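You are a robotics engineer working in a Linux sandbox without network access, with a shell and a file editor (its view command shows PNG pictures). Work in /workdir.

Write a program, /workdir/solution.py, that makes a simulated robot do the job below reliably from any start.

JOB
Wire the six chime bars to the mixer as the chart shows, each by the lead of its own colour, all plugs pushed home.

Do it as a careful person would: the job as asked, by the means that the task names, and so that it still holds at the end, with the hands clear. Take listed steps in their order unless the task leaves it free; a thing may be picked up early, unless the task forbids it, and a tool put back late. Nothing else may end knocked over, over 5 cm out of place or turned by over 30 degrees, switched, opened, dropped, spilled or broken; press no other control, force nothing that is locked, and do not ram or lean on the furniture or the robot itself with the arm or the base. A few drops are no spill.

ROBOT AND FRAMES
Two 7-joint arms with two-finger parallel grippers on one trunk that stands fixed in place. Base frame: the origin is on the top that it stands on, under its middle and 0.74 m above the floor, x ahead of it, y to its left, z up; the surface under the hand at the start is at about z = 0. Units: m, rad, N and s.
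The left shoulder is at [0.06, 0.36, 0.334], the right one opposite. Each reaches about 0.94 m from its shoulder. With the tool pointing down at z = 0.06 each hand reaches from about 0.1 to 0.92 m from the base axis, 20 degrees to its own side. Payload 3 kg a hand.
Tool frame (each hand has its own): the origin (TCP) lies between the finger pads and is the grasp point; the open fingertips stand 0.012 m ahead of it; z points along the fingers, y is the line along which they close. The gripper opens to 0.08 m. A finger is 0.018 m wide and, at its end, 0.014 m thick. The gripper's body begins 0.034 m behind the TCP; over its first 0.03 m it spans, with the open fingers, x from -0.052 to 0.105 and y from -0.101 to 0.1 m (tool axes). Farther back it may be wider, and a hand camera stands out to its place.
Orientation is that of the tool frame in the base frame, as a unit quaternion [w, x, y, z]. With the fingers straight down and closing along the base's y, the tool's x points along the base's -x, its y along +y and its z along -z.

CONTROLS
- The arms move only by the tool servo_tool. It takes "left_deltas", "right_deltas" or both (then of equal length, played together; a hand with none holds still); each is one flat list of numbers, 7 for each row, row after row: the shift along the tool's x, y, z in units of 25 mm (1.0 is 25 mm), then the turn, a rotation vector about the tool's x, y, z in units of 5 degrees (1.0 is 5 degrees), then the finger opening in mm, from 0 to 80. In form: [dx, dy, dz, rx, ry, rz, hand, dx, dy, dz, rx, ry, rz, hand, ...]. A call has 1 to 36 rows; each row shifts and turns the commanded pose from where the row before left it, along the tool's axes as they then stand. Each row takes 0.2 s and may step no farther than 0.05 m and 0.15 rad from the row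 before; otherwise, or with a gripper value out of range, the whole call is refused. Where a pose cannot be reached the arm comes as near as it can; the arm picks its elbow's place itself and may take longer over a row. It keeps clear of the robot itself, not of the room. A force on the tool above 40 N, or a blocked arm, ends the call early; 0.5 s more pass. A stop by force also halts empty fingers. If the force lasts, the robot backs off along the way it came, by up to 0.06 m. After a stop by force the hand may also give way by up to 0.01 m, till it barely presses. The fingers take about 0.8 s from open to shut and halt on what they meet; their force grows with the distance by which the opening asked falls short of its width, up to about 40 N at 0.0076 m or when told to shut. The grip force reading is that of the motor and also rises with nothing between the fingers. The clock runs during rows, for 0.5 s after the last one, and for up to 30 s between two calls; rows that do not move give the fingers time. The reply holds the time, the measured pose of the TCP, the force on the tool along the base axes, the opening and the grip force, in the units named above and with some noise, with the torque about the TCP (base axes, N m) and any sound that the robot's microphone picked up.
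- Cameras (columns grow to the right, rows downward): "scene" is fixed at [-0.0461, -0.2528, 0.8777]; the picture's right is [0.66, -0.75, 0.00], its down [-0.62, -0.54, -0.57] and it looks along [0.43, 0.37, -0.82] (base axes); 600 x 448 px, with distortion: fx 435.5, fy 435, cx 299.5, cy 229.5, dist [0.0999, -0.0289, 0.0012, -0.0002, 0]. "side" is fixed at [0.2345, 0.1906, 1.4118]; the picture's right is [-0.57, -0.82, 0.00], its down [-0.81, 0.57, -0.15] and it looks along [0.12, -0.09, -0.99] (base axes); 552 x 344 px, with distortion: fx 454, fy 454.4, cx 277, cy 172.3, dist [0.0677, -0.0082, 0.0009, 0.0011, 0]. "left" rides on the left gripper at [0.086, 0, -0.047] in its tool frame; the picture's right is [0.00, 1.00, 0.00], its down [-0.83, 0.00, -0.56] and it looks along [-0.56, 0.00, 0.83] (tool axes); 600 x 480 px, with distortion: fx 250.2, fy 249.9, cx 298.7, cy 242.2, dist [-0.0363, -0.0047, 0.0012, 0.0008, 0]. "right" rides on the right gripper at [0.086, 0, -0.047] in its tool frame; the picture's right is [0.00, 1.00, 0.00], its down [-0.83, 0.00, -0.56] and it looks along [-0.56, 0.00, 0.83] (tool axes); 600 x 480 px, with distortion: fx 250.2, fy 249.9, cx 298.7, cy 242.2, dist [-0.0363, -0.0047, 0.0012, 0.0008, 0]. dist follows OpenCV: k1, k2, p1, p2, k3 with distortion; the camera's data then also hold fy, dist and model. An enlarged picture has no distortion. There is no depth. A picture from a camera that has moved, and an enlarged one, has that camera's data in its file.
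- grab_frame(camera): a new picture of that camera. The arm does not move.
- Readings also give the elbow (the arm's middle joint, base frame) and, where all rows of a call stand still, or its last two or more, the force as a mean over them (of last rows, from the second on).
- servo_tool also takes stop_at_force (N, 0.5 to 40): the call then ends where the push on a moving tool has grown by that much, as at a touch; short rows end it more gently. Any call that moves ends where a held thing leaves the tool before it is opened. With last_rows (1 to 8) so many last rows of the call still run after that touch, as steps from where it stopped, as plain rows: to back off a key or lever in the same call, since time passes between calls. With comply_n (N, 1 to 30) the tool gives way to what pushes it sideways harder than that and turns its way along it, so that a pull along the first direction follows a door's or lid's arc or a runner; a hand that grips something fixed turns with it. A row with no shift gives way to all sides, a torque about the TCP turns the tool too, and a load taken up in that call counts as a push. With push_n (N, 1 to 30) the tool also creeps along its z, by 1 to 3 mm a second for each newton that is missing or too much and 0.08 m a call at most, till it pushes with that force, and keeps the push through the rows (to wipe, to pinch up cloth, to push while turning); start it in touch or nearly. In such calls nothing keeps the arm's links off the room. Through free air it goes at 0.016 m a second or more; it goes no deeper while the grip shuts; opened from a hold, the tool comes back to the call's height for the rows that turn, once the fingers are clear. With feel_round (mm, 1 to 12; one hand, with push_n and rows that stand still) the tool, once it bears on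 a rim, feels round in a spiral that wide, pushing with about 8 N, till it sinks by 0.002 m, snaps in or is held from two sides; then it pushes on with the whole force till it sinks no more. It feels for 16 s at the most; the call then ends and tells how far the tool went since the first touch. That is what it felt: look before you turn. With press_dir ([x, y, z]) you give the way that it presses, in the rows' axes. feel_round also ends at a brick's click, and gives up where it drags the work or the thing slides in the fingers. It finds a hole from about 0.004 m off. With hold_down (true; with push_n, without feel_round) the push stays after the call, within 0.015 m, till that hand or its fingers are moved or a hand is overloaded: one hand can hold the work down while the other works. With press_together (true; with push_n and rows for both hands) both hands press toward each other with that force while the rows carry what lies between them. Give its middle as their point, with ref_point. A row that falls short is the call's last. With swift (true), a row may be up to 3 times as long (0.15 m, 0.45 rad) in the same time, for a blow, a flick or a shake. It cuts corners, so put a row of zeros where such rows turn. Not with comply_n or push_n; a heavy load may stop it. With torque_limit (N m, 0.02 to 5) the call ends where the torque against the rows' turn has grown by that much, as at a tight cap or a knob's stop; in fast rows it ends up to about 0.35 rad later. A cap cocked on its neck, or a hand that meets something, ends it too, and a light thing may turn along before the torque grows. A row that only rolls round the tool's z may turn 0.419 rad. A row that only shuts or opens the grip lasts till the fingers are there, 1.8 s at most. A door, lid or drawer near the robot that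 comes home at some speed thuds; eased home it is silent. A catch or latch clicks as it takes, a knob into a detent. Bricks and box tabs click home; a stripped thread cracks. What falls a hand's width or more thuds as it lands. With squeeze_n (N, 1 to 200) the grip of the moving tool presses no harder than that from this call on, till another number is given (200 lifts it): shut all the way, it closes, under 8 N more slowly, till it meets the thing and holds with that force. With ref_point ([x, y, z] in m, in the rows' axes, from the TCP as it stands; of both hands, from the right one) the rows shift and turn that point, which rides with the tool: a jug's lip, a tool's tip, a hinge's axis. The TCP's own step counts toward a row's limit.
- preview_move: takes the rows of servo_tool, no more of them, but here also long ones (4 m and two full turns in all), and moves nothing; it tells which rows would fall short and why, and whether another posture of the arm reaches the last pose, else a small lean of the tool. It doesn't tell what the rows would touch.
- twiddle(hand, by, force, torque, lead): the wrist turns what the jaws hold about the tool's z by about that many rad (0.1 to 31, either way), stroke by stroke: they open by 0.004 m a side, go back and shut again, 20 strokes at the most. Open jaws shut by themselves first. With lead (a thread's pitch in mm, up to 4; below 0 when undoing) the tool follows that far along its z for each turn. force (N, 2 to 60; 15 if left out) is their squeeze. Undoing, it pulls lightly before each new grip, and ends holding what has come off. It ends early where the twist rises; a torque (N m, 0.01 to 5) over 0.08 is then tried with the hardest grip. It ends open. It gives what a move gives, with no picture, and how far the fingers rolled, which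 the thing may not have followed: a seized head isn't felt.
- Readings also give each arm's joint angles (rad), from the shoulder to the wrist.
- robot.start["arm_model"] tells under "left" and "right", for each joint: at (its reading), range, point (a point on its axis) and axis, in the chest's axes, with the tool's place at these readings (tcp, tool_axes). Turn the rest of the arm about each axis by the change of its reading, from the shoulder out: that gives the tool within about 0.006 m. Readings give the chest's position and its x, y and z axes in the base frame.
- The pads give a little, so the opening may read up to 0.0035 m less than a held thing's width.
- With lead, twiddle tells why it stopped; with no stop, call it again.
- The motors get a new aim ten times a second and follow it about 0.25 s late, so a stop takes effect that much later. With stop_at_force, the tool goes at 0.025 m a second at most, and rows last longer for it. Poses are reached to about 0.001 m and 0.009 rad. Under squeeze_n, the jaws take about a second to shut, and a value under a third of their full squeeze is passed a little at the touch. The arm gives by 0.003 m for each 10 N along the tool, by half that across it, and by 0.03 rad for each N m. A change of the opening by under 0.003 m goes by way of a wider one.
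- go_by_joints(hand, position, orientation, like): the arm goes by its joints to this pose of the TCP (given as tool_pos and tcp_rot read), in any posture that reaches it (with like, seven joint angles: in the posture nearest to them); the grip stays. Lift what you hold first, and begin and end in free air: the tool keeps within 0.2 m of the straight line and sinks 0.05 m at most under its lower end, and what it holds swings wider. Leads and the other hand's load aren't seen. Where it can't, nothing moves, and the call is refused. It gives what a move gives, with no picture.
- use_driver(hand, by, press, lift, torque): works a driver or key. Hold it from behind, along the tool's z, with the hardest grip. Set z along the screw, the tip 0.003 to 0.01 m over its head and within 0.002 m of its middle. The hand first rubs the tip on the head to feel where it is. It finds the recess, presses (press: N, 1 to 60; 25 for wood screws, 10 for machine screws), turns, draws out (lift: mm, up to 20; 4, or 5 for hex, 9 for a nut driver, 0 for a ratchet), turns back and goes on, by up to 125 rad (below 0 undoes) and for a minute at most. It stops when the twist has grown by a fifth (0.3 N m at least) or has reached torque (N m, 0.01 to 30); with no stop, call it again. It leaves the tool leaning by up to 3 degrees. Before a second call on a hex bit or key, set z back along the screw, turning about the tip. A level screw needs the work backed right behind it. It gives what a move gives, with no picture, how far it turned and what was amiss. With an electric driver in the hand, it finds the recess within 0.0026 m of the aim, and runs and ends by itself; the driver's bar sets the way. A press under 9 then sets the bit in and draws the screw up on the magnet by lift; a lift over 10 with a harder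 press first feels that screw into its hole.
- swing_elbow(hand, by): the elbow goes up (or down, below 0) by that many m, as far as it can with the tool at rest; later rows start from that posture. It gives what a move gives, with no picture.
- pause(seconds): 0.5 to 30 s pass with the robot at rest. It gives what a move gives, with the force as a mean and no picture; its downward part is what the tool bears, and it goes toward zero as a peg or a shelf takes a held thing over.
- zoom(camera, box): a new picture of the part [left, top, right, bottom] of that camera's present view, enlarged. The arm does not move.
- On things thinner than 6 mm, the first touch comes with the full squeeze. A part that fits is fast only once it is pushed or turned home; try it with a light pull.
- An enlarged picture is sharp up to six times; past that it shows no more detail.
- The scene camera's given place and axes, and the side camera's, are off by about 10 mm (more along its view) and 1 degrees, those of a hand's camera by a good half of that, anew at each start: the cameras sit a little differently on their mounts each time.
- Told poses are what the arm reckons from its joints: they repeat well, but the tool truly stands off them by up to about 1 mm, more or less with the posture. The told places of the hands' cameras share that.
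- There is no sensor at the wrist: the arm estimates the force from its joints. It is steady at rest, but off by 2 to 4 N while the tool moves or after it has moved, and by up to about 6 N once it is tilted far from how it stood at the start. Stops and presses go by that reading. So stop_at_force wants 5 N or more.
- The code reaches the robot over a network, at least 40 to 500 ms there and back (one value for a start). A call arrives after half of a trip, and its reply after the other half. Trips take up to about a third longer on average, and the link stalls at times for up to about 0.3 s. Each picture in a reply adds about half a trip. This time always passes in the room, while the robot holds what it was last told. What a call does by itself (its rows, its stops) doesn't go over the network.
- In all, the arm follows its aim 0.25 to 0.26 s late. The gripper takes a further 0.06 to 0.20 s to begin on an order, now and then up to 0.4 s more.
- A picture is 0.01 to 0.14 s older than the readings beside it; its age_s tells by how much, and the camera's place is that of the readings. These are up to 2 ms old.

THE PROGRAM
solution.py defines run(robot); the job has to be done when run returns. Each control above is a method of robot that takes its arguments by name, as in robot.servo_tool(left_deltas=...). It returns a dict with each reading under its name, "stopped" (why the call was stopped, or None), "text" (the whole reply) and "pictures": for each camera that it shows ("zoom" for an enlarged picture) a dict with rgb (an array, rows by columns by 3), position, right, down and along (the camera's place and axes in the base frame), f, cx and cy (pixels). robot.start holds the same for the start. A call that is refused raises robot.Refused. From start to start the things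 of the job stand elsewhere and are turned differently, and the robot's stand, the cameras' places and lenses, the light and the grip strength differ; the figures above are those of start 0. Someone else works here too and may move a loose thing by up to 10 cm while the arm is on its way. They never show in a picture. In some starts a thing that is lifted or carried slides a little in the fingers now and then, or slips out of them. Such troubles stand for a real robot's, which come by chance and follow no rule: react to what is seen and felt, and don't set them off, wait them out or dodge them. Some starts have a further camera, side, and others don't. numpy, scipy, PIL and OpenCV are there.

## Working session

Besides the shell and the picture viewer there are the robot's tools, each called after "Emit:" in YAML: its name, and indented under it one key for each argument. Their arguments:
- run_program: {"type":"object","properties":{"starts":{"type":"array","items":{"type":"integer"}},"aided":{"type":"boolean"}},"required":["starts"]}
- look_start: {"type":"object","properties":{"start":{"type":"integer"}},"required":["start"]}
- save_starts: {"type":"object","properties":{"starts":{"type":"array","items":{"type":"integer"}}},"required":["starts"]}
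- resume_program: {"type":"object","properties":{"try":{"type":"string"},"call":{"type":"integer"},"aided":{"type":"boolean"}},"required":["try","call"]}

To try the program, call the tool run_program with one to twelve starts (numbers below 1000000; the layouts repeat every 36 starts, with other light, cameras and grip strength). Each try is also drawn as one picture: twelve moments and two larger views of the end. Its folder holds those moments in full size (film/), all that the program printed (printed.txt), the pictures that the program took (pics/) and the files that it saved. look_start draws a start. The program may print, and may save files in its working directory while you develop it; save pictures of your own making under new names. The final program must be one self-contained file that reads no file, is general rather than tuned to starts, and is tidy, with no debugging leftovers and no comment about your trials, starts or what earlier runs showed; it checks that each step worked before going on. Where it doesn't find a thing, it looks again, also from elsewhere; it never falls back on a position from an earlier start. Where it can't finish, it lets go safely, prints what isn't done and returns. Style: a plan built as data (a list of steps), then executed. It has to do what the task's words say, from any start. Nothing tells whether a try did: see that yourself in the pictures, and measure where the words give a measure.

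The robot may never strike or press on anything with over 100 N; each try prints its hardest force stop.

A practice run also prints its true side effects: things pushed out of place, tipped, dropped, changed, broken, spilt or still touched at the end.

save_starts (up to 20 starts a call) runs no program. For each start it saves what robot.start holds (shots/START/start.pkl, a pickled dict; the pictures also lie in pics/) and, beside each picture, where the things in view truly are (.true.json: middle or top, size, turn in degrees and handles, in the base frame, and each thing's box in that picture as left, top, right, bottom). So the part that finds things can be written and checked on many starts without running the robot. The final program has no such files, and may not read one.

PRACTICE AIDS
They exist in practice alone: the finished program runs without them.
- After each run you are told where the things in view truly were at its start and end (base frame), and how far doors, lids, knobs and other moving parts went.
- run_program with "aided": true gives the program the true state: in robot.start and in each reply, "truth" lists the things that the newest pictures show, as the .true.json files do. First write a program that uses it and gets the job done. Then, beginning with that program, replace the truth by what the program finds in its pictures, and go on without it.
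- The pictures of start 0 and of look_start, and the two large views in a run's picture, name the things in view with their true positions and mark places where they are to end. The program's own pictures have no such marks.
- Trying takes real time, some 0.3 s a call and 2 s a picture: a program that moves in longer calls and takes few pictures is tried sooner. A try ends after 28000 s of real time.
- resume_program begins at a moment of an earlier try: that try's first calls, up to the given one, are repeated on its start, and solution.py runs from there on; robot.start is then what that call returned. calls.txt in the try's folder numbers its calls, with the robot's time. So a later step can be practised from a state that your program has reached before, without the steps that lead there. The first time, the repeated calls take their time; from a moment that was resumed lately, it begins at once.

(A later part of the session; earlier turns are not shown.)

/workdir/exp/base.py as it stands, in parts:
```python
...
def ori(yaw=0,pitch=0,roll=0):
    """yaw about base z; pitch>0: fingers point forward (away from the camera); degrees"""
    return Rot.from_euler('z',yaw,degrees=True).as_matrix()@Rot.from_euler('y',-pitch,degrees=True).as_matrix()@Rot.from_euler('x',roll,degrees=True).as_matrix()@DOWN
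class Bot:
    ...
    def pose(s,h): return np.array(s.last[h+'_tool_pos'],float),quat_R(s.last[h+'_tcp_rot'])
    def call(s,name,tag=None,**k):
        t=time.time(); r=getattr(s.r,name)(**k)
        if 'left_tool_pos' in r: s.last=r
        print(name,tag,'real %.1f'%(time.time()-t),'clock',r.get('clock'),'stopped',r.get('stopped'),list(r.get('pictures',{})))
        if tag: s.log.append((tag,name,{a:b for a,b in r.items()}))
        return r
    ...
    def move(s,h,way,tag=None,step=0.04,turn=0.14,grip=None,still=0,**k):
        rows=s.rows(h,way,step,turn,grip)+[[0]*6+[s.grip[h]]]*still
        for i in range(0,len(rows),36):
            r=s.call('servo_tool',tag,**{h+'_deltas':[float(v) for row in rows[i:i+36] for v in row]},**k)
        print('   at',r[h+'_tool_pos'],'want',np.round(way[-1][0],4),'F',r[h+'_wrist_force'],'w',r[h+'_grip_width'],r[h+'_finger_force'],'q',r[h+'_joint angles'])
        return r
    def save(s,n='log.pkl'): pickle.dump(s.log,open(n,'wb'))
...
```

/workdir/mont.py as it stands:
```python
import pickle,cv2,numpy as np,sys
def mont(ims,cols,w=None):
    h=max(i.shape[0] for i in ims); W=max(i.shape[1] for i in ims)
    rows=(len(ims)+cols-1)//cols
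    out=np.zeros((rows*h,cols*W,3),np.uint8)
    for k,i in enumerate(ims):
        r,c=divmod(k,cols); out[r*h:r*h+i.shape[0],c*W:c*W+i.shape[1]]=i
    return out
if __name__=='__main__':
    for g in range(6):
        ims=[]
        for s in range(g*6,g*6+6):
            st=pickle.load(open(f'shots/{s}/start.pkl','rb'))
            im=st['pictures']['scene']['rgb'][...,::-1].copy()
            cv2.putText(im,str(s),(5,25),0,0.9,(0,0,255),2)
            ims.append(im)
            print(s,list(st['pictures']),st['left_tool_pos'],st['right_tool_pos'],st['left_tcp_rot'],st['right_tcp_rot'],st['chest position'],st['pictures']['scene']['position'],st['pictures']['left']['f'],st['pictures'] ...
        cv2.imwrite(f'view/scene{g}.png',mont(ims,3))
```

View /workdir/view/a.png

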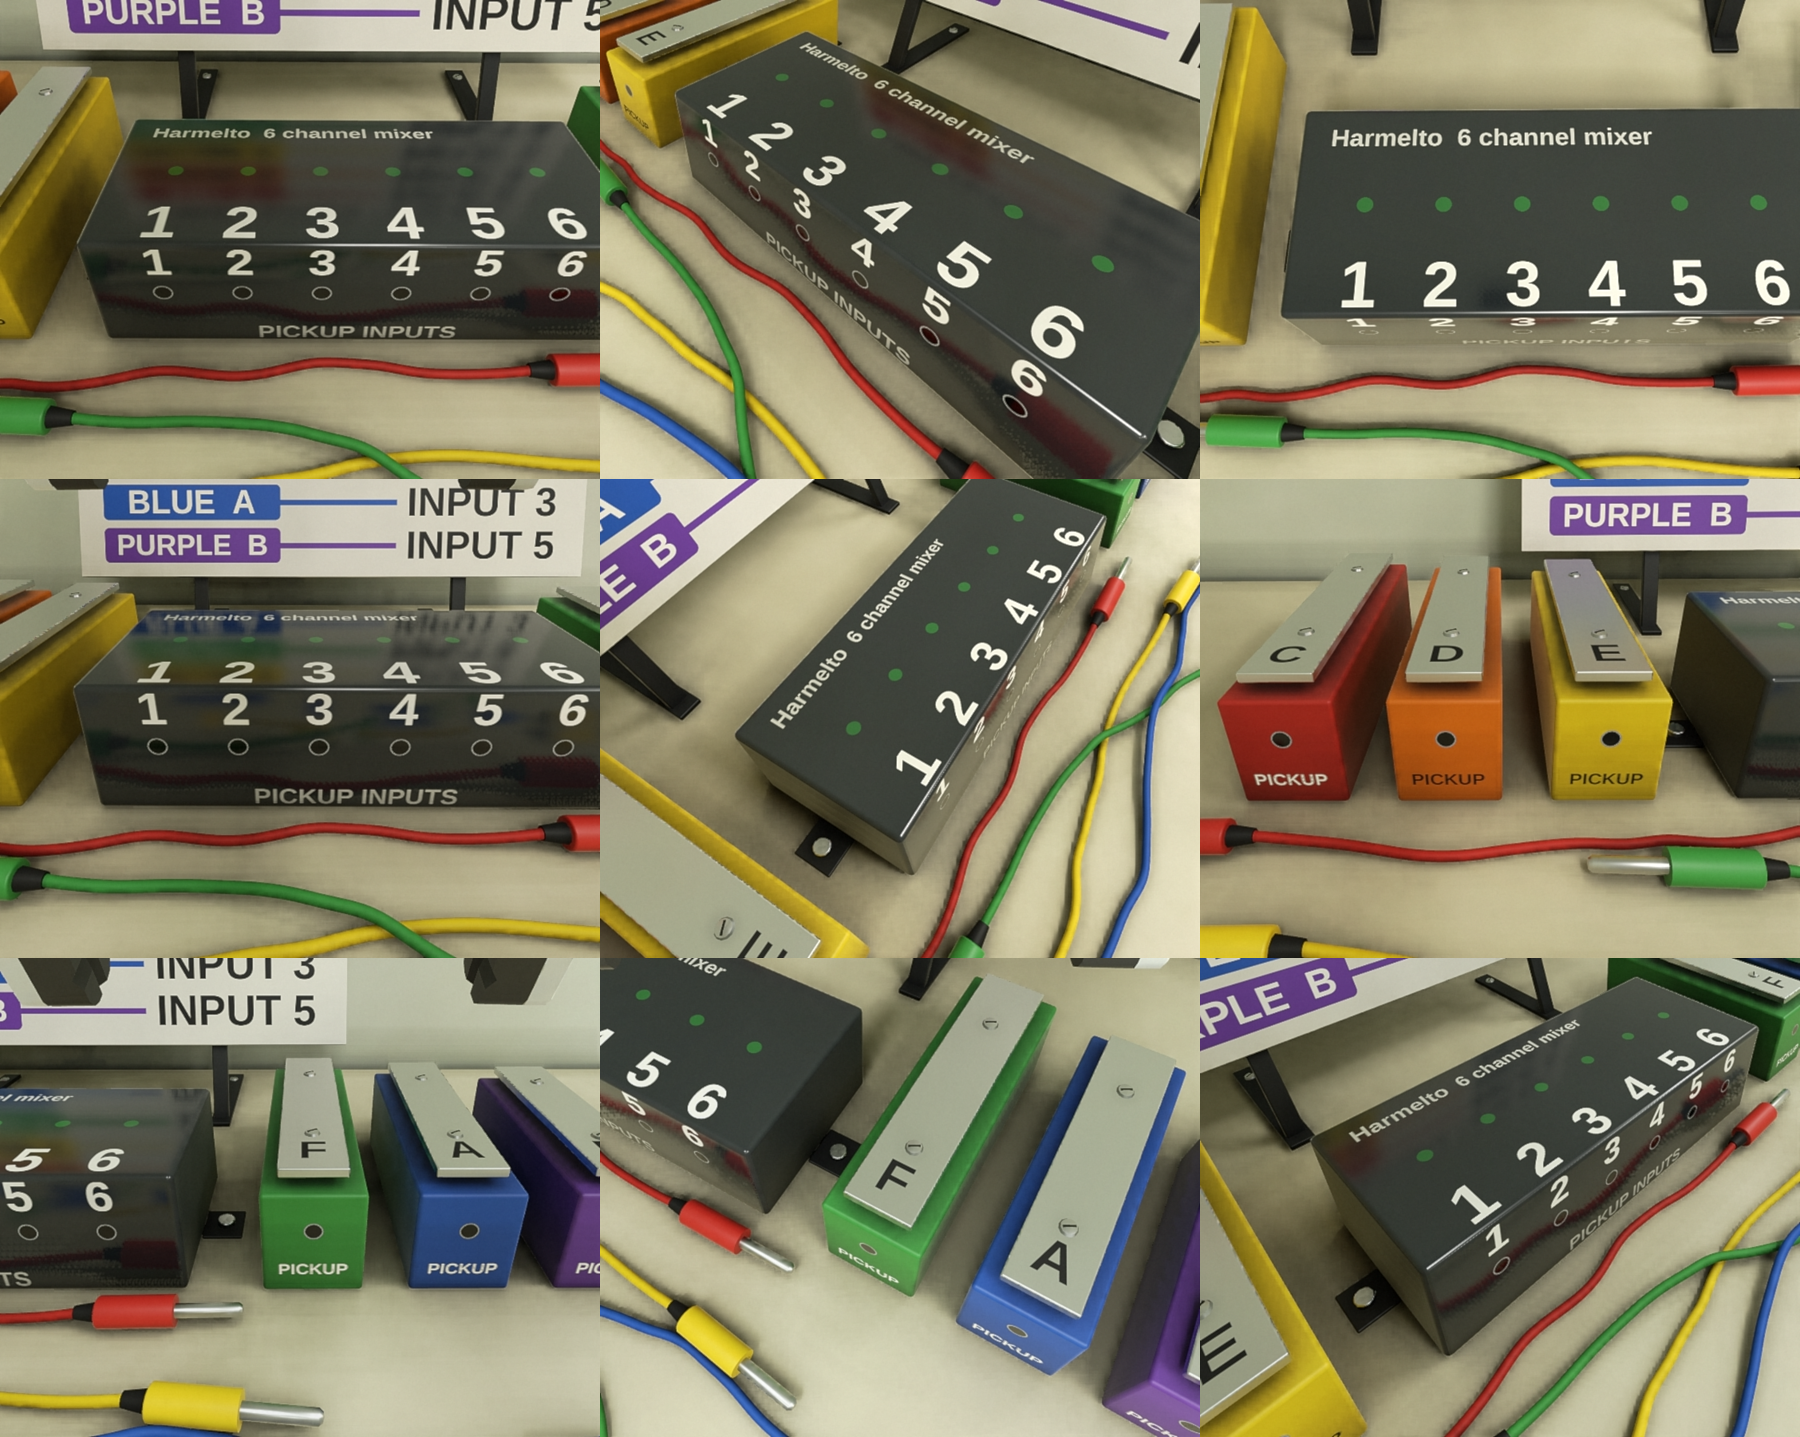

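View /workdir/view/b.png

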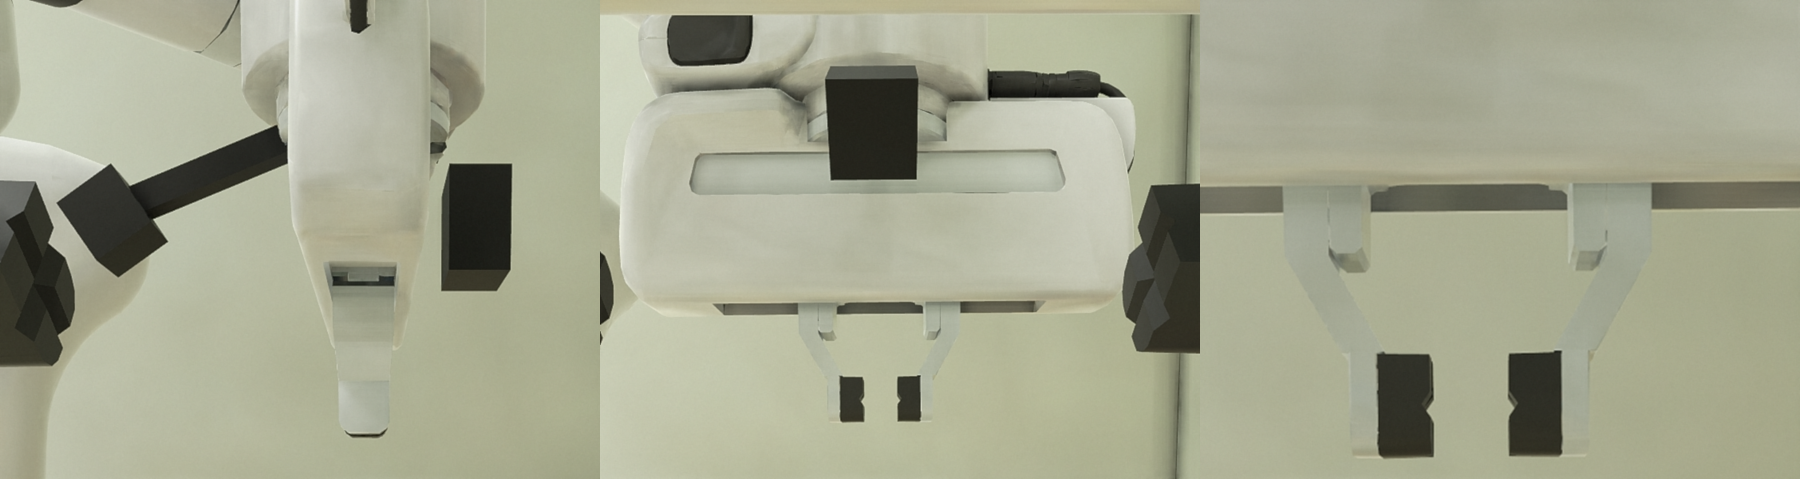

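```bash
cd /workdir; cat > vis.py <<'E'
import numpy as np, cv2, pickle
from scipy.spatial.transform import Rotation as Rot
from scipy.optimize import least_squares
class View:
    def __init__(s,p,fix=None):
        s.rgb=p['rgb']; s.p0=np.array(p['position'],float); A=np.array([p['right'],p['down'],p['along']],float)
        u,_,vt=np.linalg.svd(A); s.A0=u@vt
        s.f=p['f']; s.fy=p.get('fy',p['f']); s.c=np.array([p['cx'],p['cy']]); s.dist=np.array(p.get('dist',np.zeros(5)),float)
        s.set(np.zeros(6) if fix is None else fix)
    def set(s,fix):
        s.p=s.p0+s.A0.T@fix[:3]; s.A=Rot.from_rotvec(fix[3:6]).as_matrix().T@s.A0; s.k=1+(fix[6] if len(fix)>6 else 0); return s
    def project(s,P):
        q=(np.asarray(P,float)-s.p)@s.A.T; z=np.maximum(q[...,2],1e-4); x=q[...,0]/z; y=q[...,1]/z
        k1,k2,p1,p2,k3=s.dist; r=np.minimum(x*x+y*y,4); g=1+r*(k1+r*(k2+r*k3))
        return np.stack([(x*g+2*p1*x*y+p2*(r+2*x*x))*s.f*s.k+s.c[0],(y*g+p1*(r+2*y*y)+2*p2*x*y)*s.fy*s.k+s.c[1]],-1)
    def ray(s,uv):
        uv=np.asarray(uv,float).reshape(-1,1,2)
        K=np.array([[s.f*s.k,0,s.c[0]],[0,s.fy*s.k,s.c[1]],[0,0,1]])
        n=cv2.undistortPoints(uv,K,s.dist).reshape(-1,2)
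        return np.c_[n,np.ones(len(n))]@s.A
    def on_plane(s,uv,o,n):
        d=s.ray(uv); return s.p+d*(np.dot(np.array(o)-s.p,n)/(d@n))[:,None]
    def sample(s,P):
        uv=s.project(P).astype(np.float32)
        return cv2.remap(s.rgb,uv[...,0],uv[...,1],cv2.INTER_LINEAR,borderValue=(0,0,0))
def grid(o,u,v,ur,vr,res):
    a=np.arange(ur[0],ur[1],res); b=np.arange(vr[0],vr[1],res)
    return np.array(o)+a[None,:,None]*np.array(u)+b[:,None,None]*np.array(v)
def load(run):
    return {t:r for t,n,r in pickle.load(open(f'runs/{run}/log.pkl','rb'))}
def pic(r): return list(r['pictures'].values())[0]
E
python3 - <<'E'
from vis import *
L=load('005_start0')
# manual picks in the 180-degree-rotated montage tiles (tile coords)
picks={
'left_z0':dict(ring=[(163,292),(242,292),(322,293),(402,293),(481,293),(560,294)],dot=[(176,171),(248,171),(320,171),(392,171),(465,172),(537,172)]),
'left_z1':dict(ring=[(113,160),(154,193),(202,232),(260,279),(330,336),(415,405)],dot=[(182,77),(226,103),(278,133),(340,169),(414,212),(503,263)]),
'left_z3':dict(dot=[(164,205),(243,204),(322,204),(400,203),(479,203),(558,202)]),
'left_z4':dict(ring=[(157,268),(238,268),(319,268),(400,268),(482,268),(563,269)]),
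'left_z5':dict(dot=[(253,249),(295,196),(332,149),(364,108),(392,71),(418,38)]),
'right_z2':dict(ring=[(300,307),(361,260),(411,218),(455,184),(492,154),(525,128)],dot=[(224,198),(287,161),(341,129),(388,102),(428,78),(463,57)]),
}
def flip(uv): return np.array([599,478])-np.array(uv,float)
def model(x):
    ox,oy,yaw,pitch,zr,xd,zd=x[:7]
    R=Rot.from_euler('z',yaw).as_matrix(); k=(2.5-np.arange(6))*pitch
    return dict(ring=np.c_[0*k,k,0*k+zr]@R.T+[ox,oy,0],dot=np.c_[0*k+xd,k,0*k+zd]@R.T+[ox,oy,0])
V={t:View(pic(L[t])) for t in L}
def res(x):
    m=model(x); out=[]
    for t,d in picks.items():
        v=V[t].set(x[7:13] if t[0]=='l' else x[13:19])
        for k,uv in d.items(): out.append((v.project(m[k])-flip(uv)).ravel())
    return np.r_[np.concatenate(out),x[7:]/np.tile([.006]*3+[.01]*3,2)*0.4]
x=least_squares(res,np.r_[0.47,0.13,0,0.03,0.035,0.04,0.06,np.zeros(12)],x_scale=0.01)
print(np.round(x.x,4),np.sqrt(np.mean(x.fun**2)))
np.save('exp/x0.npy',x.x)
from mont import mont
ims=[]
x=x.x; R=Rot.from_euler('z',x[2]).as_matrix()
for t in ['left_z0','left_z4','right_z0','right_z4']:
    v=V[t].set(x[7:13] if t[0]=='l' else x[13:19])
    ims.append(v.sample(grid([x[0],x[1],0],-R[:,1],[0,0,-1],(-.125,.125),(-.07,.005),0.00025))[...,::-1])
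for t in ['left_z3','right_z3']:
    v=V[t].set(x[7:13] if t[0]=='l' else x[13:19])
    ims.append(v.sample(grid([x[0],x[1],x[6]],-R[:,1],-R[:,0],(-.125,.125),(-.1,.005),0.00025))[...,::-1])
cv2.imwrite('view/a.png',mont(ims,2))
E
```

```text
[ 4.597e-01  1.001e-01 -1.300e-03  3.490e-02  3.490e-02  5.060e-02
  6.360e-02 -3.300e-03 -1.700e-03  8.000e-04 -5.000e-04  4.900e-03
  2.200e-03 -4.100e-03  5.900e-03 -9.200e-03 -5.600e-03 -2.000e-04
  3.800e-03] 0.37096816567735713
```

View /workdir/view/a.png

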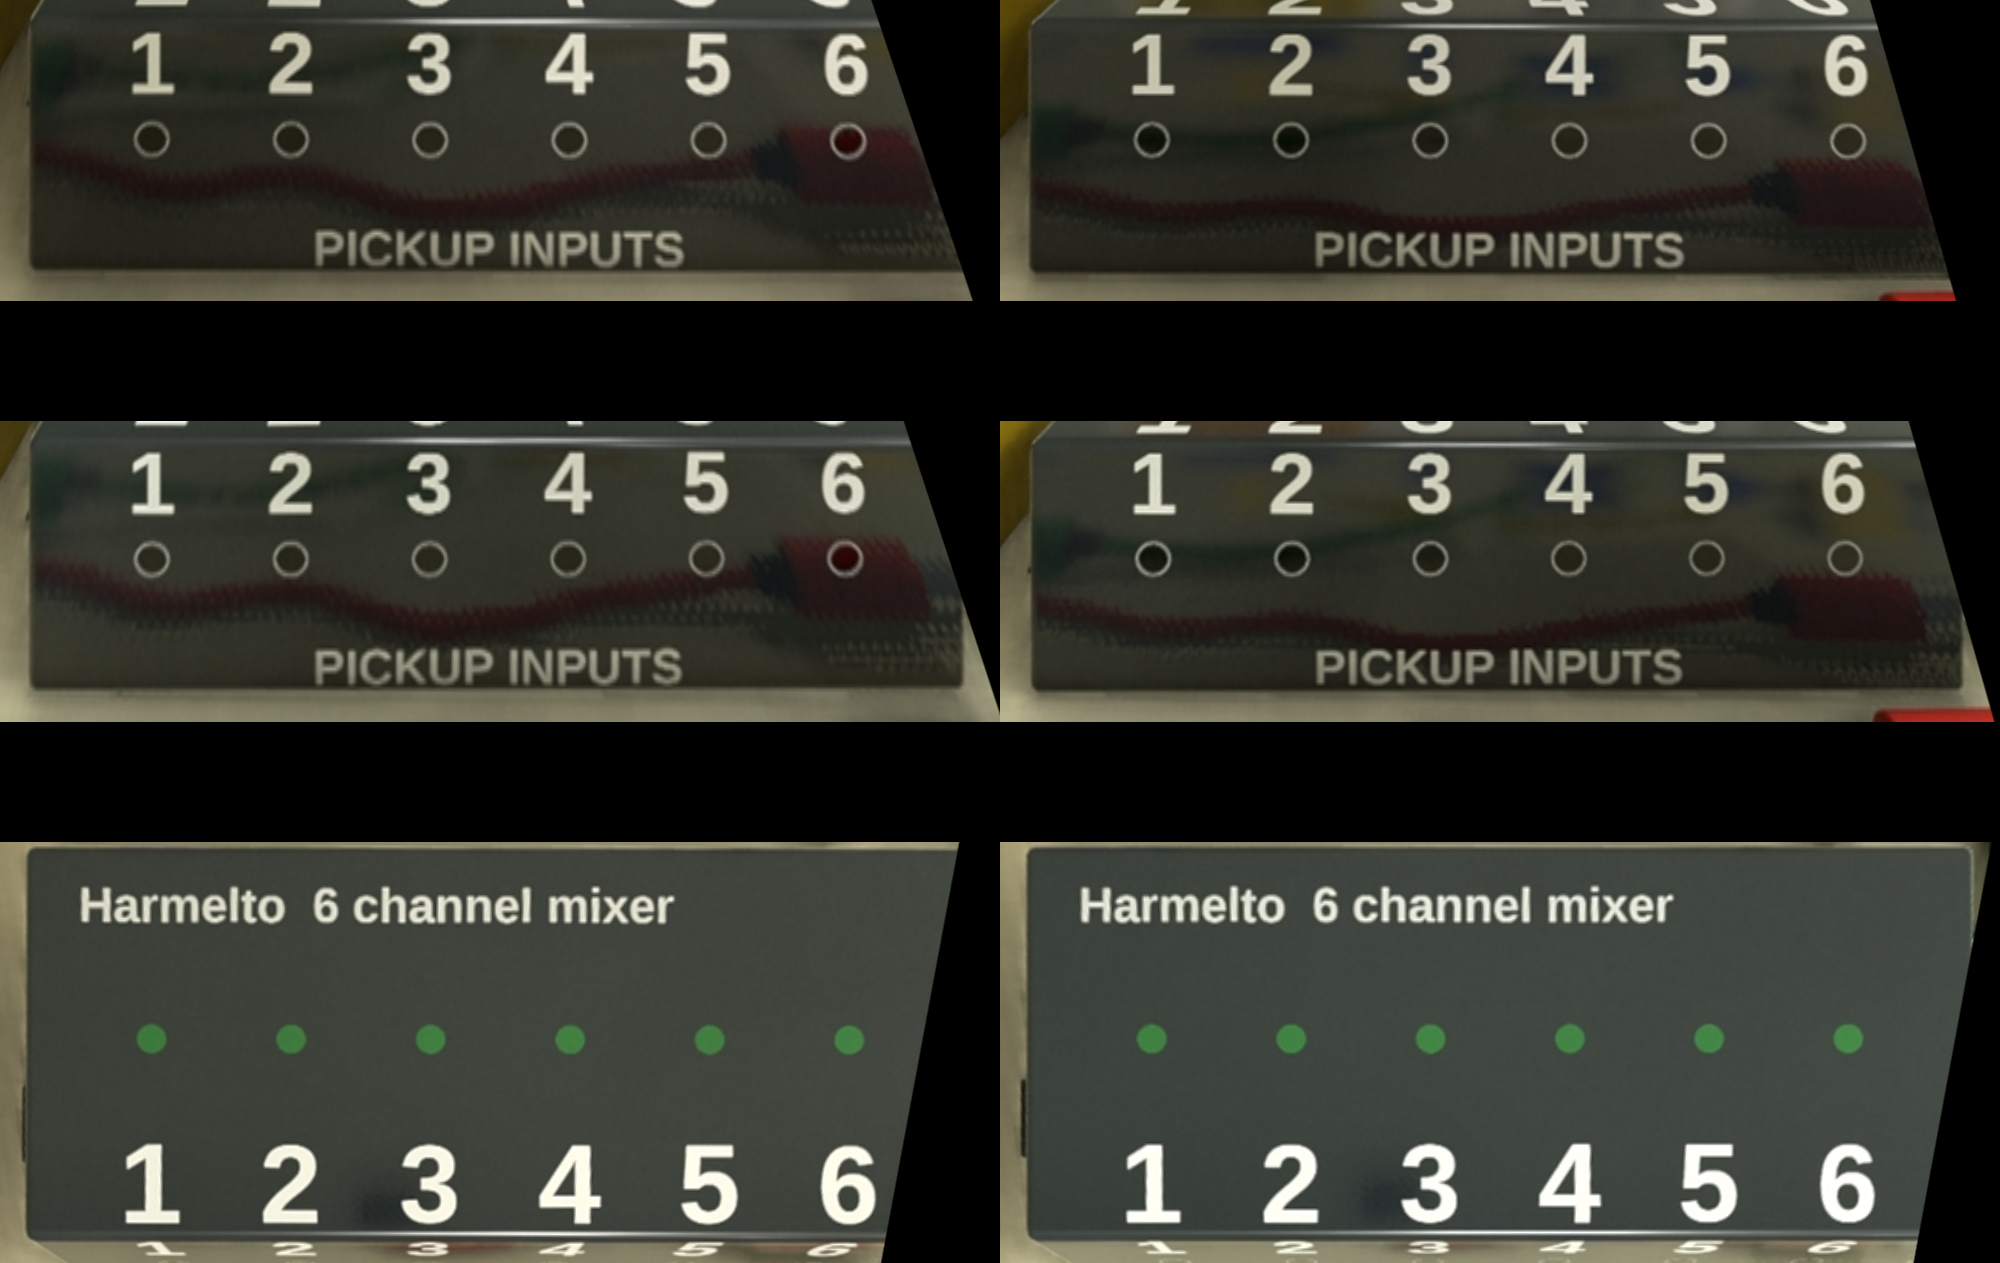

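```bash
cd /workdir; cat > cal1.py <<'E'
from vis import *
L=load('005_start0')
x=np.load('exp/x0.npy')
V={t:View(pic(L[t])) for t in L if '_z' in t and t[0] in 'lr'}
def model(x):
    ox,oy,yaw,pitch,zr,xd,zd=x[:7]
    R=Rot.from_euler('z',yaw).as_matrix(); k=(2.5-np.arange(6))*pitch
    return dict(ring=np.c_[0*k,k,0*k+zr]@R.T+[ox,oy,0],dot=np.c_[0*k+xd,k,0*k+zd]@R.T+[ox,oy,0]),R
def peak(s):
    j,i=np.unravel_index(s.argmax(),s.shape)
    if not(0<j<s.shape[0]-1 and 0<i<s.shape[1]-1): return None,0
    d=lambda a,b,c:0.5*(a-c)/(a-2*b+c)
    return np.array([i+d(*s[j,i-1:i+2]),j+d(*s[j-1:j+2,i])]),s[j,i]
res_=0.0002
def find(v,P,u,w,kind):
    G=grid(P,u,w,(-.01,.01001),(-.01,.01001),res_); im=v.sample(G).astype(np.float32)
    n=30; yy,xx=np.mgrid[-n:n+1,-n:n+1]*res_; r=np.hypot(xx,yy)
    if kind=='ring': T=np.exp(-((r-0.0042)/0.0006)**2); g=im.mean(2)
    else: T=1/(1+np.exp((r-0.0037)/0.0003)); g=im[...,1]-(im[...,0]+im[...,2])/2
    s=cv2.matchTemplate(g,T.astype(np.float32),cv2.TM_CCOEFF_NORMED); p,sc=peak(s)
    if p is None or sc<0.6: return None
    return v.project(G[0,0]+(p[0]+n)*res_*np.array(u)+(p[1]+n)*res_*np.array(w))
x=np.r_[x[:13],0,x[13:19],0]
for useF in (0,0,1):
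    m,R=model(x); obs=[]
    for t,v in V.items():
        v.set(x[7:14] if t[0]=='l' else x[14:21])
        for k in m:
            if k=='ring' and t[-1] in '35': continue
            for i,P in enumerate(m[k]):
                uv=find(v,P,R[:,1],[0,0,1] if k=='ring' else R[:,0],k)
                if uv is not None: obs.append((t,k,i,uv))
    def res(x):
        m,_=model(x)
        for t,v in V.items(): v.set(x[7:14] if t[0]=='l' else x[14:21])
        return np.r_[np.concatenate([V[t].project(m[k][i])-uv for t,k,i,uv in obs]),x[7:]/np.tile([.006]*3+[.01]*3+[0.02 if useF else 1e-6],2)*0.4]
    s=least_squares(res,x,x_scale=0.01); x=s.x
    np.set_printoptions(suppress=True,precision=4,linewidth=150)
    print(len(obs),x[:7],'\n',x[7:14],'\n',x[14:],np.sqrt(np.mean(s.fun**2)))
    print(np.sqrt(np.diag(np.linalg.inv(s.jac.T@s.jac)))*0.5)
    r=s.fun[:2*len(obs)].reshape(-1,2)
    for t in V: 
        q=r[[o[0]==t for o in obs]]; print(t,len(q),q.mean(0).round(2),q.std(0).round(2),end=' | ')
    print()
    if not useF: np.save('exp/x1.npy',x)
# mount from told camera
for t,n,r in pickle.load(open('runs/005_start0/log.pkl','rb'))[:1]: print(list(r))
import glob
for s in range(0,36,6):
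    st=pickle.load(open(f'shots/{s}/start.pkl','rb'))
    for h in('left','right'):
        q=st[h+'_tcp_rot'];R=Rot.from_quat([q[1],q[2],q[3],q[0]]).as_matrix(); p=st['pictures'][h]
        print(s,h,R.T@(p['position']-st[h+'_tool_pos']),R.T@p['along'],p['f'],p['cx'],p['cy'],p['dist'])
E
python3 cal1.py
```

```text
120 [ 0.4595  0.1003 -0.0014  0.035   0.0351  0.0508  0.064 ] 
 [-0.0031 -0.0012 -0.0001  0.0011  0.0046  0.0004 -0.    ] 
 [-0.0039  0.0057 -0.0112 -0.0057 -0.0006  0.0046  0.    ] 0.30149338199984815
[0.0001 0.0001 0.0015 0.0001 0.0002 0.0002 0.0002 0.0003 0.0004 0.0007 0.0011 0.001  0.0012 0.     0.0003 0.0004 0.0007 0.0011 0.0011 0.0012 0.    ]
left_z0 12 [ 0.07 -0.19] [0.11 0.1 ] | left_z1 12 [0.03 0.6 ] [0.07 0.13] | left_z2 12 [-0.21 -0.5 ] [0.05 0.2 ] | left_z3 6 [ 0.17 -0.05] [0.05 0.03] | left_z4 12 [0.04 0.06] [0.09 0.29] | left_z5 6 [-0.12  0.13] [0.01 0.17] | right_z0 12 [-0.22  0.15] [0.09 0.14] | right_z1 12 [-0.19 -0.48] [0.07 0.08] | right_z2 12 [0.07 0.47] [0.07 0.24] | right_z3 6 [0.42 0.17] [0.15 0.05] | right_z4 12 [ 0.13 -0.03] [0.17 0.07] | right_z5 6 [-0.   -0.41] [0.03 0.07] | 
120 [ 0.4595  0.1003 -0.0014  0.035   0.0351  0.0508  0.064 ] 
 [-0.0031 -0.0012 -0.0001  0.001   0.0047  0.0004 -0.    ] 
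 [-0.0039  0.0057 -0.0113 -0.0057 -0.0006  0.0046  0.    ] 0.3007837489645235
[0.0001 0.0001 0.0015 0.0001 0.0002 0.0002 0.0002 0.0003 0.0004 0.0007 0.0011 0.001  0.0012 0.     0.0003 0.0004 0.0007 0.0011 0.0011 0.0012 0.    ]
left_z0 12 [ 0.07 -0.19] [0.1 0.1] | left_z1 12 [0.04 0.61] [0.08 0.13] | left_z2 12 [-0.2 -0.5] [0.05 0.2 ] | left_z3 6 [ 0.16 -0.05] [0.05 0.03] | left_z4 12 [0.04 0.05] [0.08 0.3 ] | left_z5 6 [-0.12  0.13] [0.01 0.17] | right_z0 12 [-0.22  0.15] [0.1  0.14] | right_z1 12 [-0.18 -0.47] [0.08 0.08] | right_z2 12 [0.08 0.47] [0.08 0.23] | right_z3 6 [0.42 0.17] [0.15 0.05] | right_z4 12 [ 0.12 -0.03] [0.17 0.07] | right_z5 6 [-0.   -0.42] [0.03 0.07] | 
120 [ 0.4595  0.1003 -0.0016  0.035   0.0351  0.0508  0.064 ] 
 [-0.0032 -0.0012  0.0005  0.001   0.005   0.0006 -0.0032] 
 [-0.0038  0.0058 -0.0123 -0.0054 -0.0012  0.0046  0.0045] 0.2949098834339682
[0.0001 0.0001 0.0015 0.0001 0.0002 0.0002 0.0002 0.0003 0.0004 0.0007 0.0011 0.0011 0.0012 0.0031 0.0003 0.0004 0.0009 0.0012 0.0011 0.0012 0.0034]
left_z0 12 [ 0.09 -0.16] [0.06 0.09] | left_z1 12 [-0.    0.59] [0.08 0.18] | left_z2 12 [-0.17 -0.5 ] [0.07 0.19] | left_z3 6 [ 0.17 -0.03] [0.06 0.03] | left_z4 12 [0.05 0.04] [0.11 0.31] | left_z5 6 [-0.15  0.11] [0.03 0.1 ] | right_z0 12 [-0.23  0.12] [0.06 0.11] | right_z1 12 [-0.14 -0.44] [0.05 0.11] | right_z2 12 [0.06 0.47] [0.09 0.21] | right_z3 6 [0.42 0.17] [0.03 0.04] | right_z4 12 [ 0.1  -0.02] [0.2  0.09] | right_z5 6 [-0.01 -0.44] [0.03 0.02] | 
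['stopped', 'text', 'taken', 'pictures']
0 left [ 0.0855  0.0002 -0.0458] [-0.5615 -0.001   0.8275] 250.2 298.7 242.2 [-0.0363 -0.0047  0.0012  0.0008  0.    ]
0 right [ 0.086   0.0004 -0.0467] [-0.561  -0.0004  0.8277] 250.2 298.7 242.2 [-0.0363 -0.0047  0.0012  0.0008  0.    ]
6 left [ 0.0858  0.0003 -0.0463] [-0.5607 -0.0019  0.828 ] 250.2 298.7 242.2 [-0.0363 -0.0047  0.0012  0.0008  0.    ]
6 right [ 0.0858  0.0002 -0.0469] [-0.5618 -0.002   0.8273] 250.2 298.7 242.2 [-0.0363 -0.0047  0.0012  0.0008  0.    ]
12 left [ 0.0858 -0.0002 -0.0464] [-0.5622  0.      0.827 ] 250.2 298.7 242.2 [-0.0363 -0.0047  0.0012  0.0008  0.    ]
12 right [ 0.0858  0.0002 -0.0469] [-0.5631 -0.0004  0.8264] 250.2 298.7 242.2 [-0.0363 -0.0047  0.0012  0.0008  0.    ]
18 left [ 0.0864 -0.0001 -0.0459] [-0.5625 -0.0015  0.8268] 250.2 298.7 242.2 [-0.0363 -0.0047  0.0012  0.0008  0.    ]
18 right [ 0.0854 -0.0005 -0.0464] [-0.5622 -0.0011  0.827 ] 250.2 298.7 242.2 [-0.0363 -0.0047  0.0012  0.0008  0.    ]
24 left [ 0.0857 -0.     -0.0465] [-0.5624 -0.0002  0.8269] 250.2 298.7 242.2 [-0.0363 -0.0047  0.0012  0.0008  0.    ]
24 right [ 0.0848  0.0004 -0.0454] [-0.5623  0.001   0.827 ] 250.2 298.7 242.2 [-0.0363 -0.0047  0.0012  0.0008  0.    ]
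30 left [ 0.086   0.0001 -0.0465] [-0.5619  0.0012  0.8272] 250.2 298.7 242.2 [-0.0363 -0.0047  0.0012  0.0008  0.    ]
30 right [ 0.0856 -0.0004 -0.047 ] [-0.5619  0.0009  0.8272] 250.2 298.7 242.2 [-0.0363 -0.0047  0.0012  0.0008  0.    ]
```

```bash
cd /workdir; python3 - <<'E'
from vis import *
from mont import mont
L=load('005_start0'); x=np.load('exp/x1.npy')
def V(t): return View(pic(L[t]),x[7:14] if t[0]=='l' else x[14:21])
ims=[]
def ticks(im,ur,vr,res):
    im=np.ascontiguousarray(im[...,::-1])
    for u in np.arange(np.ceil(ur[0]*100),ur[1]*100): 
        X=int(round((u/100-ur[0])/res)); cv2.line(im,(X,0),(X,8),(255,0,0),1); 
        if u%5==0: cv2.putText(im,'%d'%-u,(X-8,20),0,0.4,(255,0,0))
    for v in np.arange(np.ceil(vr[0]*100),vr[1]*100): 
        Y=int(round((v/100-vr[0])/res)); cv2.line(im,(0,Y),(8,Y),(255,0,0),1); cv2.putText(im,'%d'%-v,(10,Y+4),0,0.4,(255,0,0))
    return im
for t,ur in [('left_bz00',(-.44,-.22)),('right_bz10',(-.02,.2)),('left_bz01',(-.44,-.22)),('right_bz11',(-.02,.2))]:
    ims.append(ticks(V(t).sample(grid([0.46,0,0],[0,-1,0],[0,0,-1],ur,(-.085,.005),0.00025)),ur,(-.085,.005),0.00025))
cv2.imwrite('view/a.png',mont(ims,2))
ims=[]
for t,ur,z in [('left_bz01',(-.44,-.22),0.058),('right_bz11',(-.02,.2),0.058),('left_bz01',(-.44,-.22),0.007),('right_bz11',(-.08,.14),0.007)]:
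    vr=(-.66,-.44) if z>0.01 else (-.48,-.36)
    ims.append(ticks(V(t).sample(grid([0,0,z],[0,-1,0],[-1,0,0],ur,vr,0.00025)),ur,vr,0.00025))
cv2.imwrite('view/b.png',np.vstack([np.hstack(ims[:2]),np.hstack(ims[2:])]) if ims[0].shape[1]+ims[1].shape[1]==ims[2].shape[1]+ims[3].shape[1] else mont(ims,2))
E
```

```text
(no output)
```

View /workdir/view/a.png

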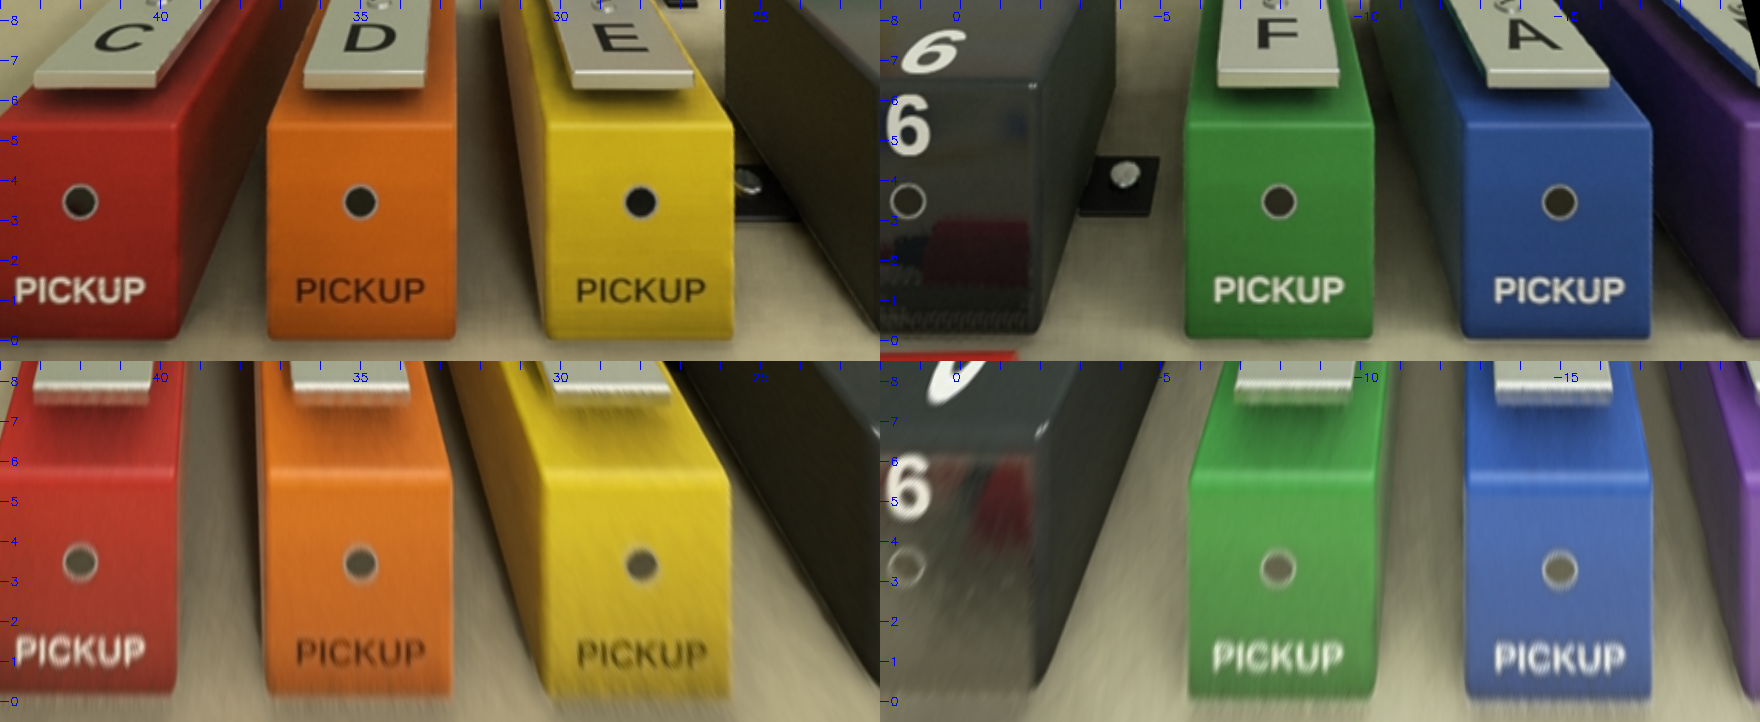

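View /workdir/view/b.png

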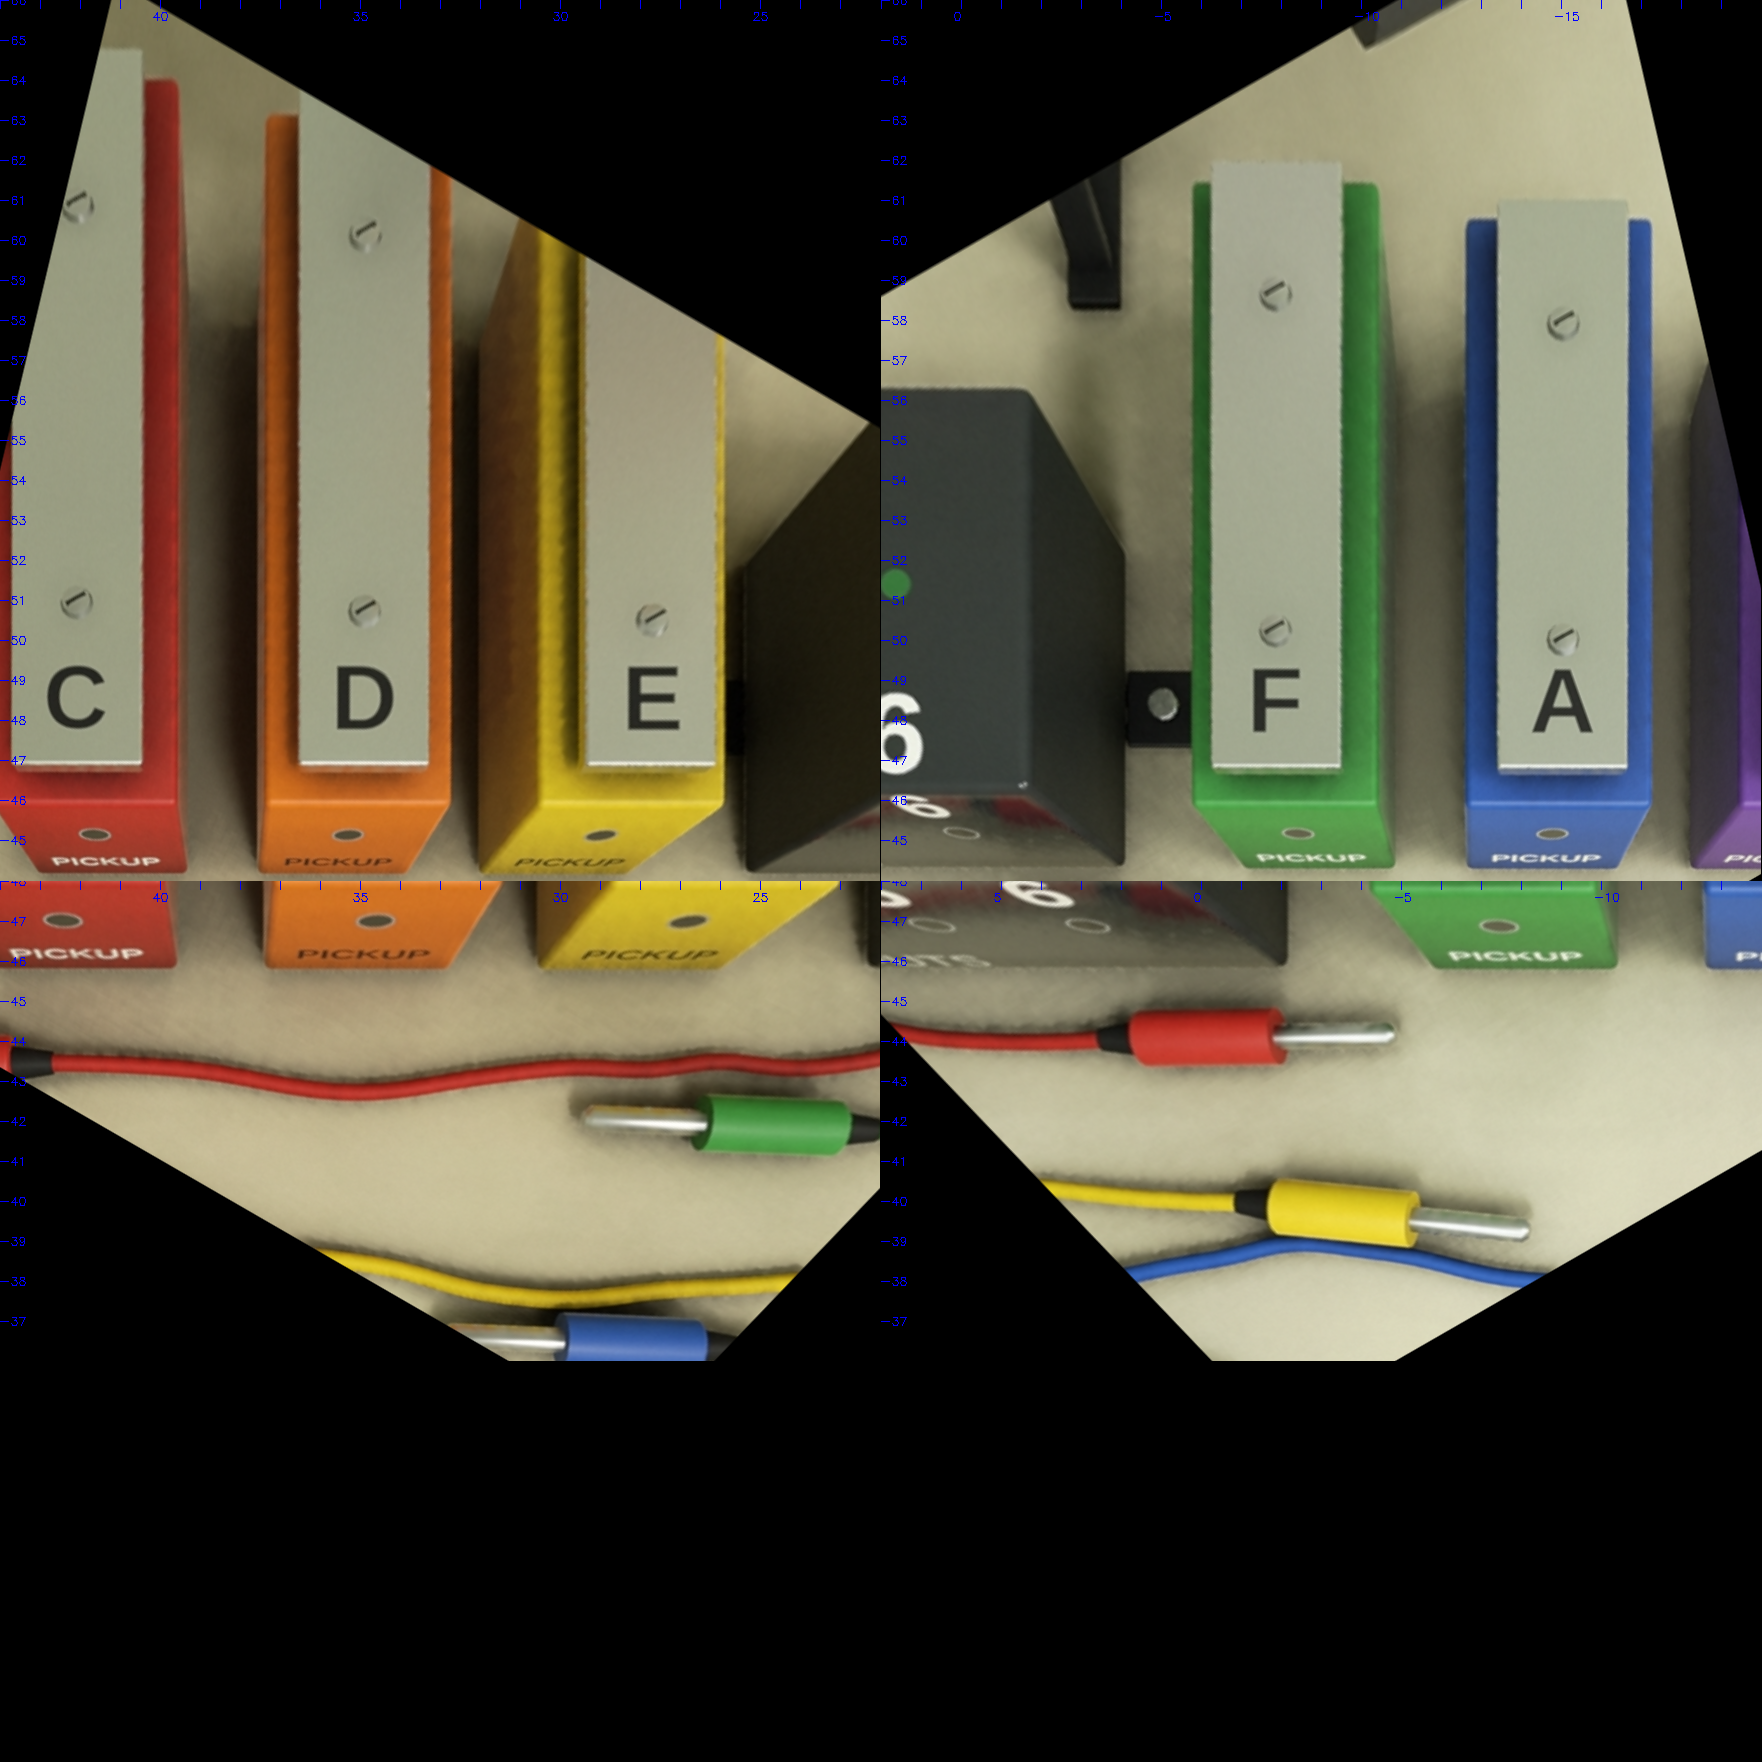

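```bash
cd /workdir; cat > exp/e3.py <<'E'
def plugs(b,colour,truth):
    P=[np.array(t['centre']) for t in truth if t['name']==colour+' jack plug']
    C=np.array([t['corners'] for t in truth if t['name']==colour+' pickup lead'][0])
    out=[]
    for p in P:
        c=C[np.argmin(np.linalg.norm(C-p,axis=1))]; d=p-c; d[2]=0; d/=np.linalg.norm(d); out.append((p-0.0105*d,d))
    return sorted(out,key=lambda a:-a[0][1])
def scene(b,tag): return b.call('zoom',tag,camera='scene',box=[120,120,480,410])
def do(b,h,c,d,sock,tag,mode):
    yaw=np.degrees(np.arctan2(d[1],d[0])); g=c-0.005*d; g[2]=0.014
    b.move(h,[(g+[0,0,0.1],ori(yaw))],grip=30,still=1)
    b.call('grab_frame',tag+'_above',camera=h)
    b.move(h,[(g+[0,0,0.02],ori(yaw))],still=1)
    b.move(h,[(g,ori(yaw))],step=0.01,still=1)
    b.call('grab_frame',tag+'_down',camera=h)
    b.move(h,[(g,ori(yaw))],grip=0,still=4)
    b.call('zoom',tag+'_held0',camera=h,box=[225,300,375,470])
    b.move(h,[(g+[0,0,0.06],ori(yaw))],step=0.02,still=1)
    scene(b,tag+'_s1')
    pre=np.array([0.46-0.0525-0.02,sock,0.042])
    b.move(h,[(pre+[-0.03,0,0.03],ori(0)),(pre,ori(0))],step=0.025,turn=0.1,still=2)
    b.move(h,[(pre,ori(0))],still=2)
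    scene(b,tag+'_s2')
    b.call('grab_frame',tag+'_pre',camera=h)
    b.call('zoom',tag+'_prez',camera=h,box=[225,300,375,470])
    if mode==0:
        r=b.move(h,[(pre+[0.056,0,0],ori(0))],step=0.004,stop_at_force=25); print(r['text'])
    else:
        b.move(h,[(pre+[0.018,0,0],ori(0))],step=0.01)
        r=b.call('servo_tool',None,**{h+'_deltas':[0]*6+[0]},push_n=20,feel_round=4,press_dir=[-1,0,0]); print(r['text'])
    b.call('zoom',tag+'_in',camera=h,box=[225,300,375,470])
    r=b.move(h,[b.pose(h)],grip=24,still=3)
    p,R=b.pose(h)
    b.move(h,[(p+[0,0,0.06],R)],step=0.02,still=1)
    b.call('grab_frame',tag+'_after',camera=h)
    b.move(h,[([0.3,0.45 if h=='left' else -0.4,0.3],ori())])
    return scene(b,tag+'_s3')
def run(robot):
    b=Bot(robot)
    b.move('left',[([0.35,0.45,0.3],ori())])
    b.move('right',[([0.35,-0.2,0.25],ori())])
    r=scene(b,'s0')
    P=plugs(b,'orange',r['truth']); print(P)
    r=do(b,'right',*P[1],0.1-0.0175,'A',0)
    P=plugs(b,'orange',r['truth']); print(P)
    r=do(b,'left',*P[0],0.35,'B',1)
    P=plugs(b,'orange',r['truth']); print(P)
    b.save()
E
cat exp/base.py exp/e3.py > solution.py
```

```text
(no output)
```

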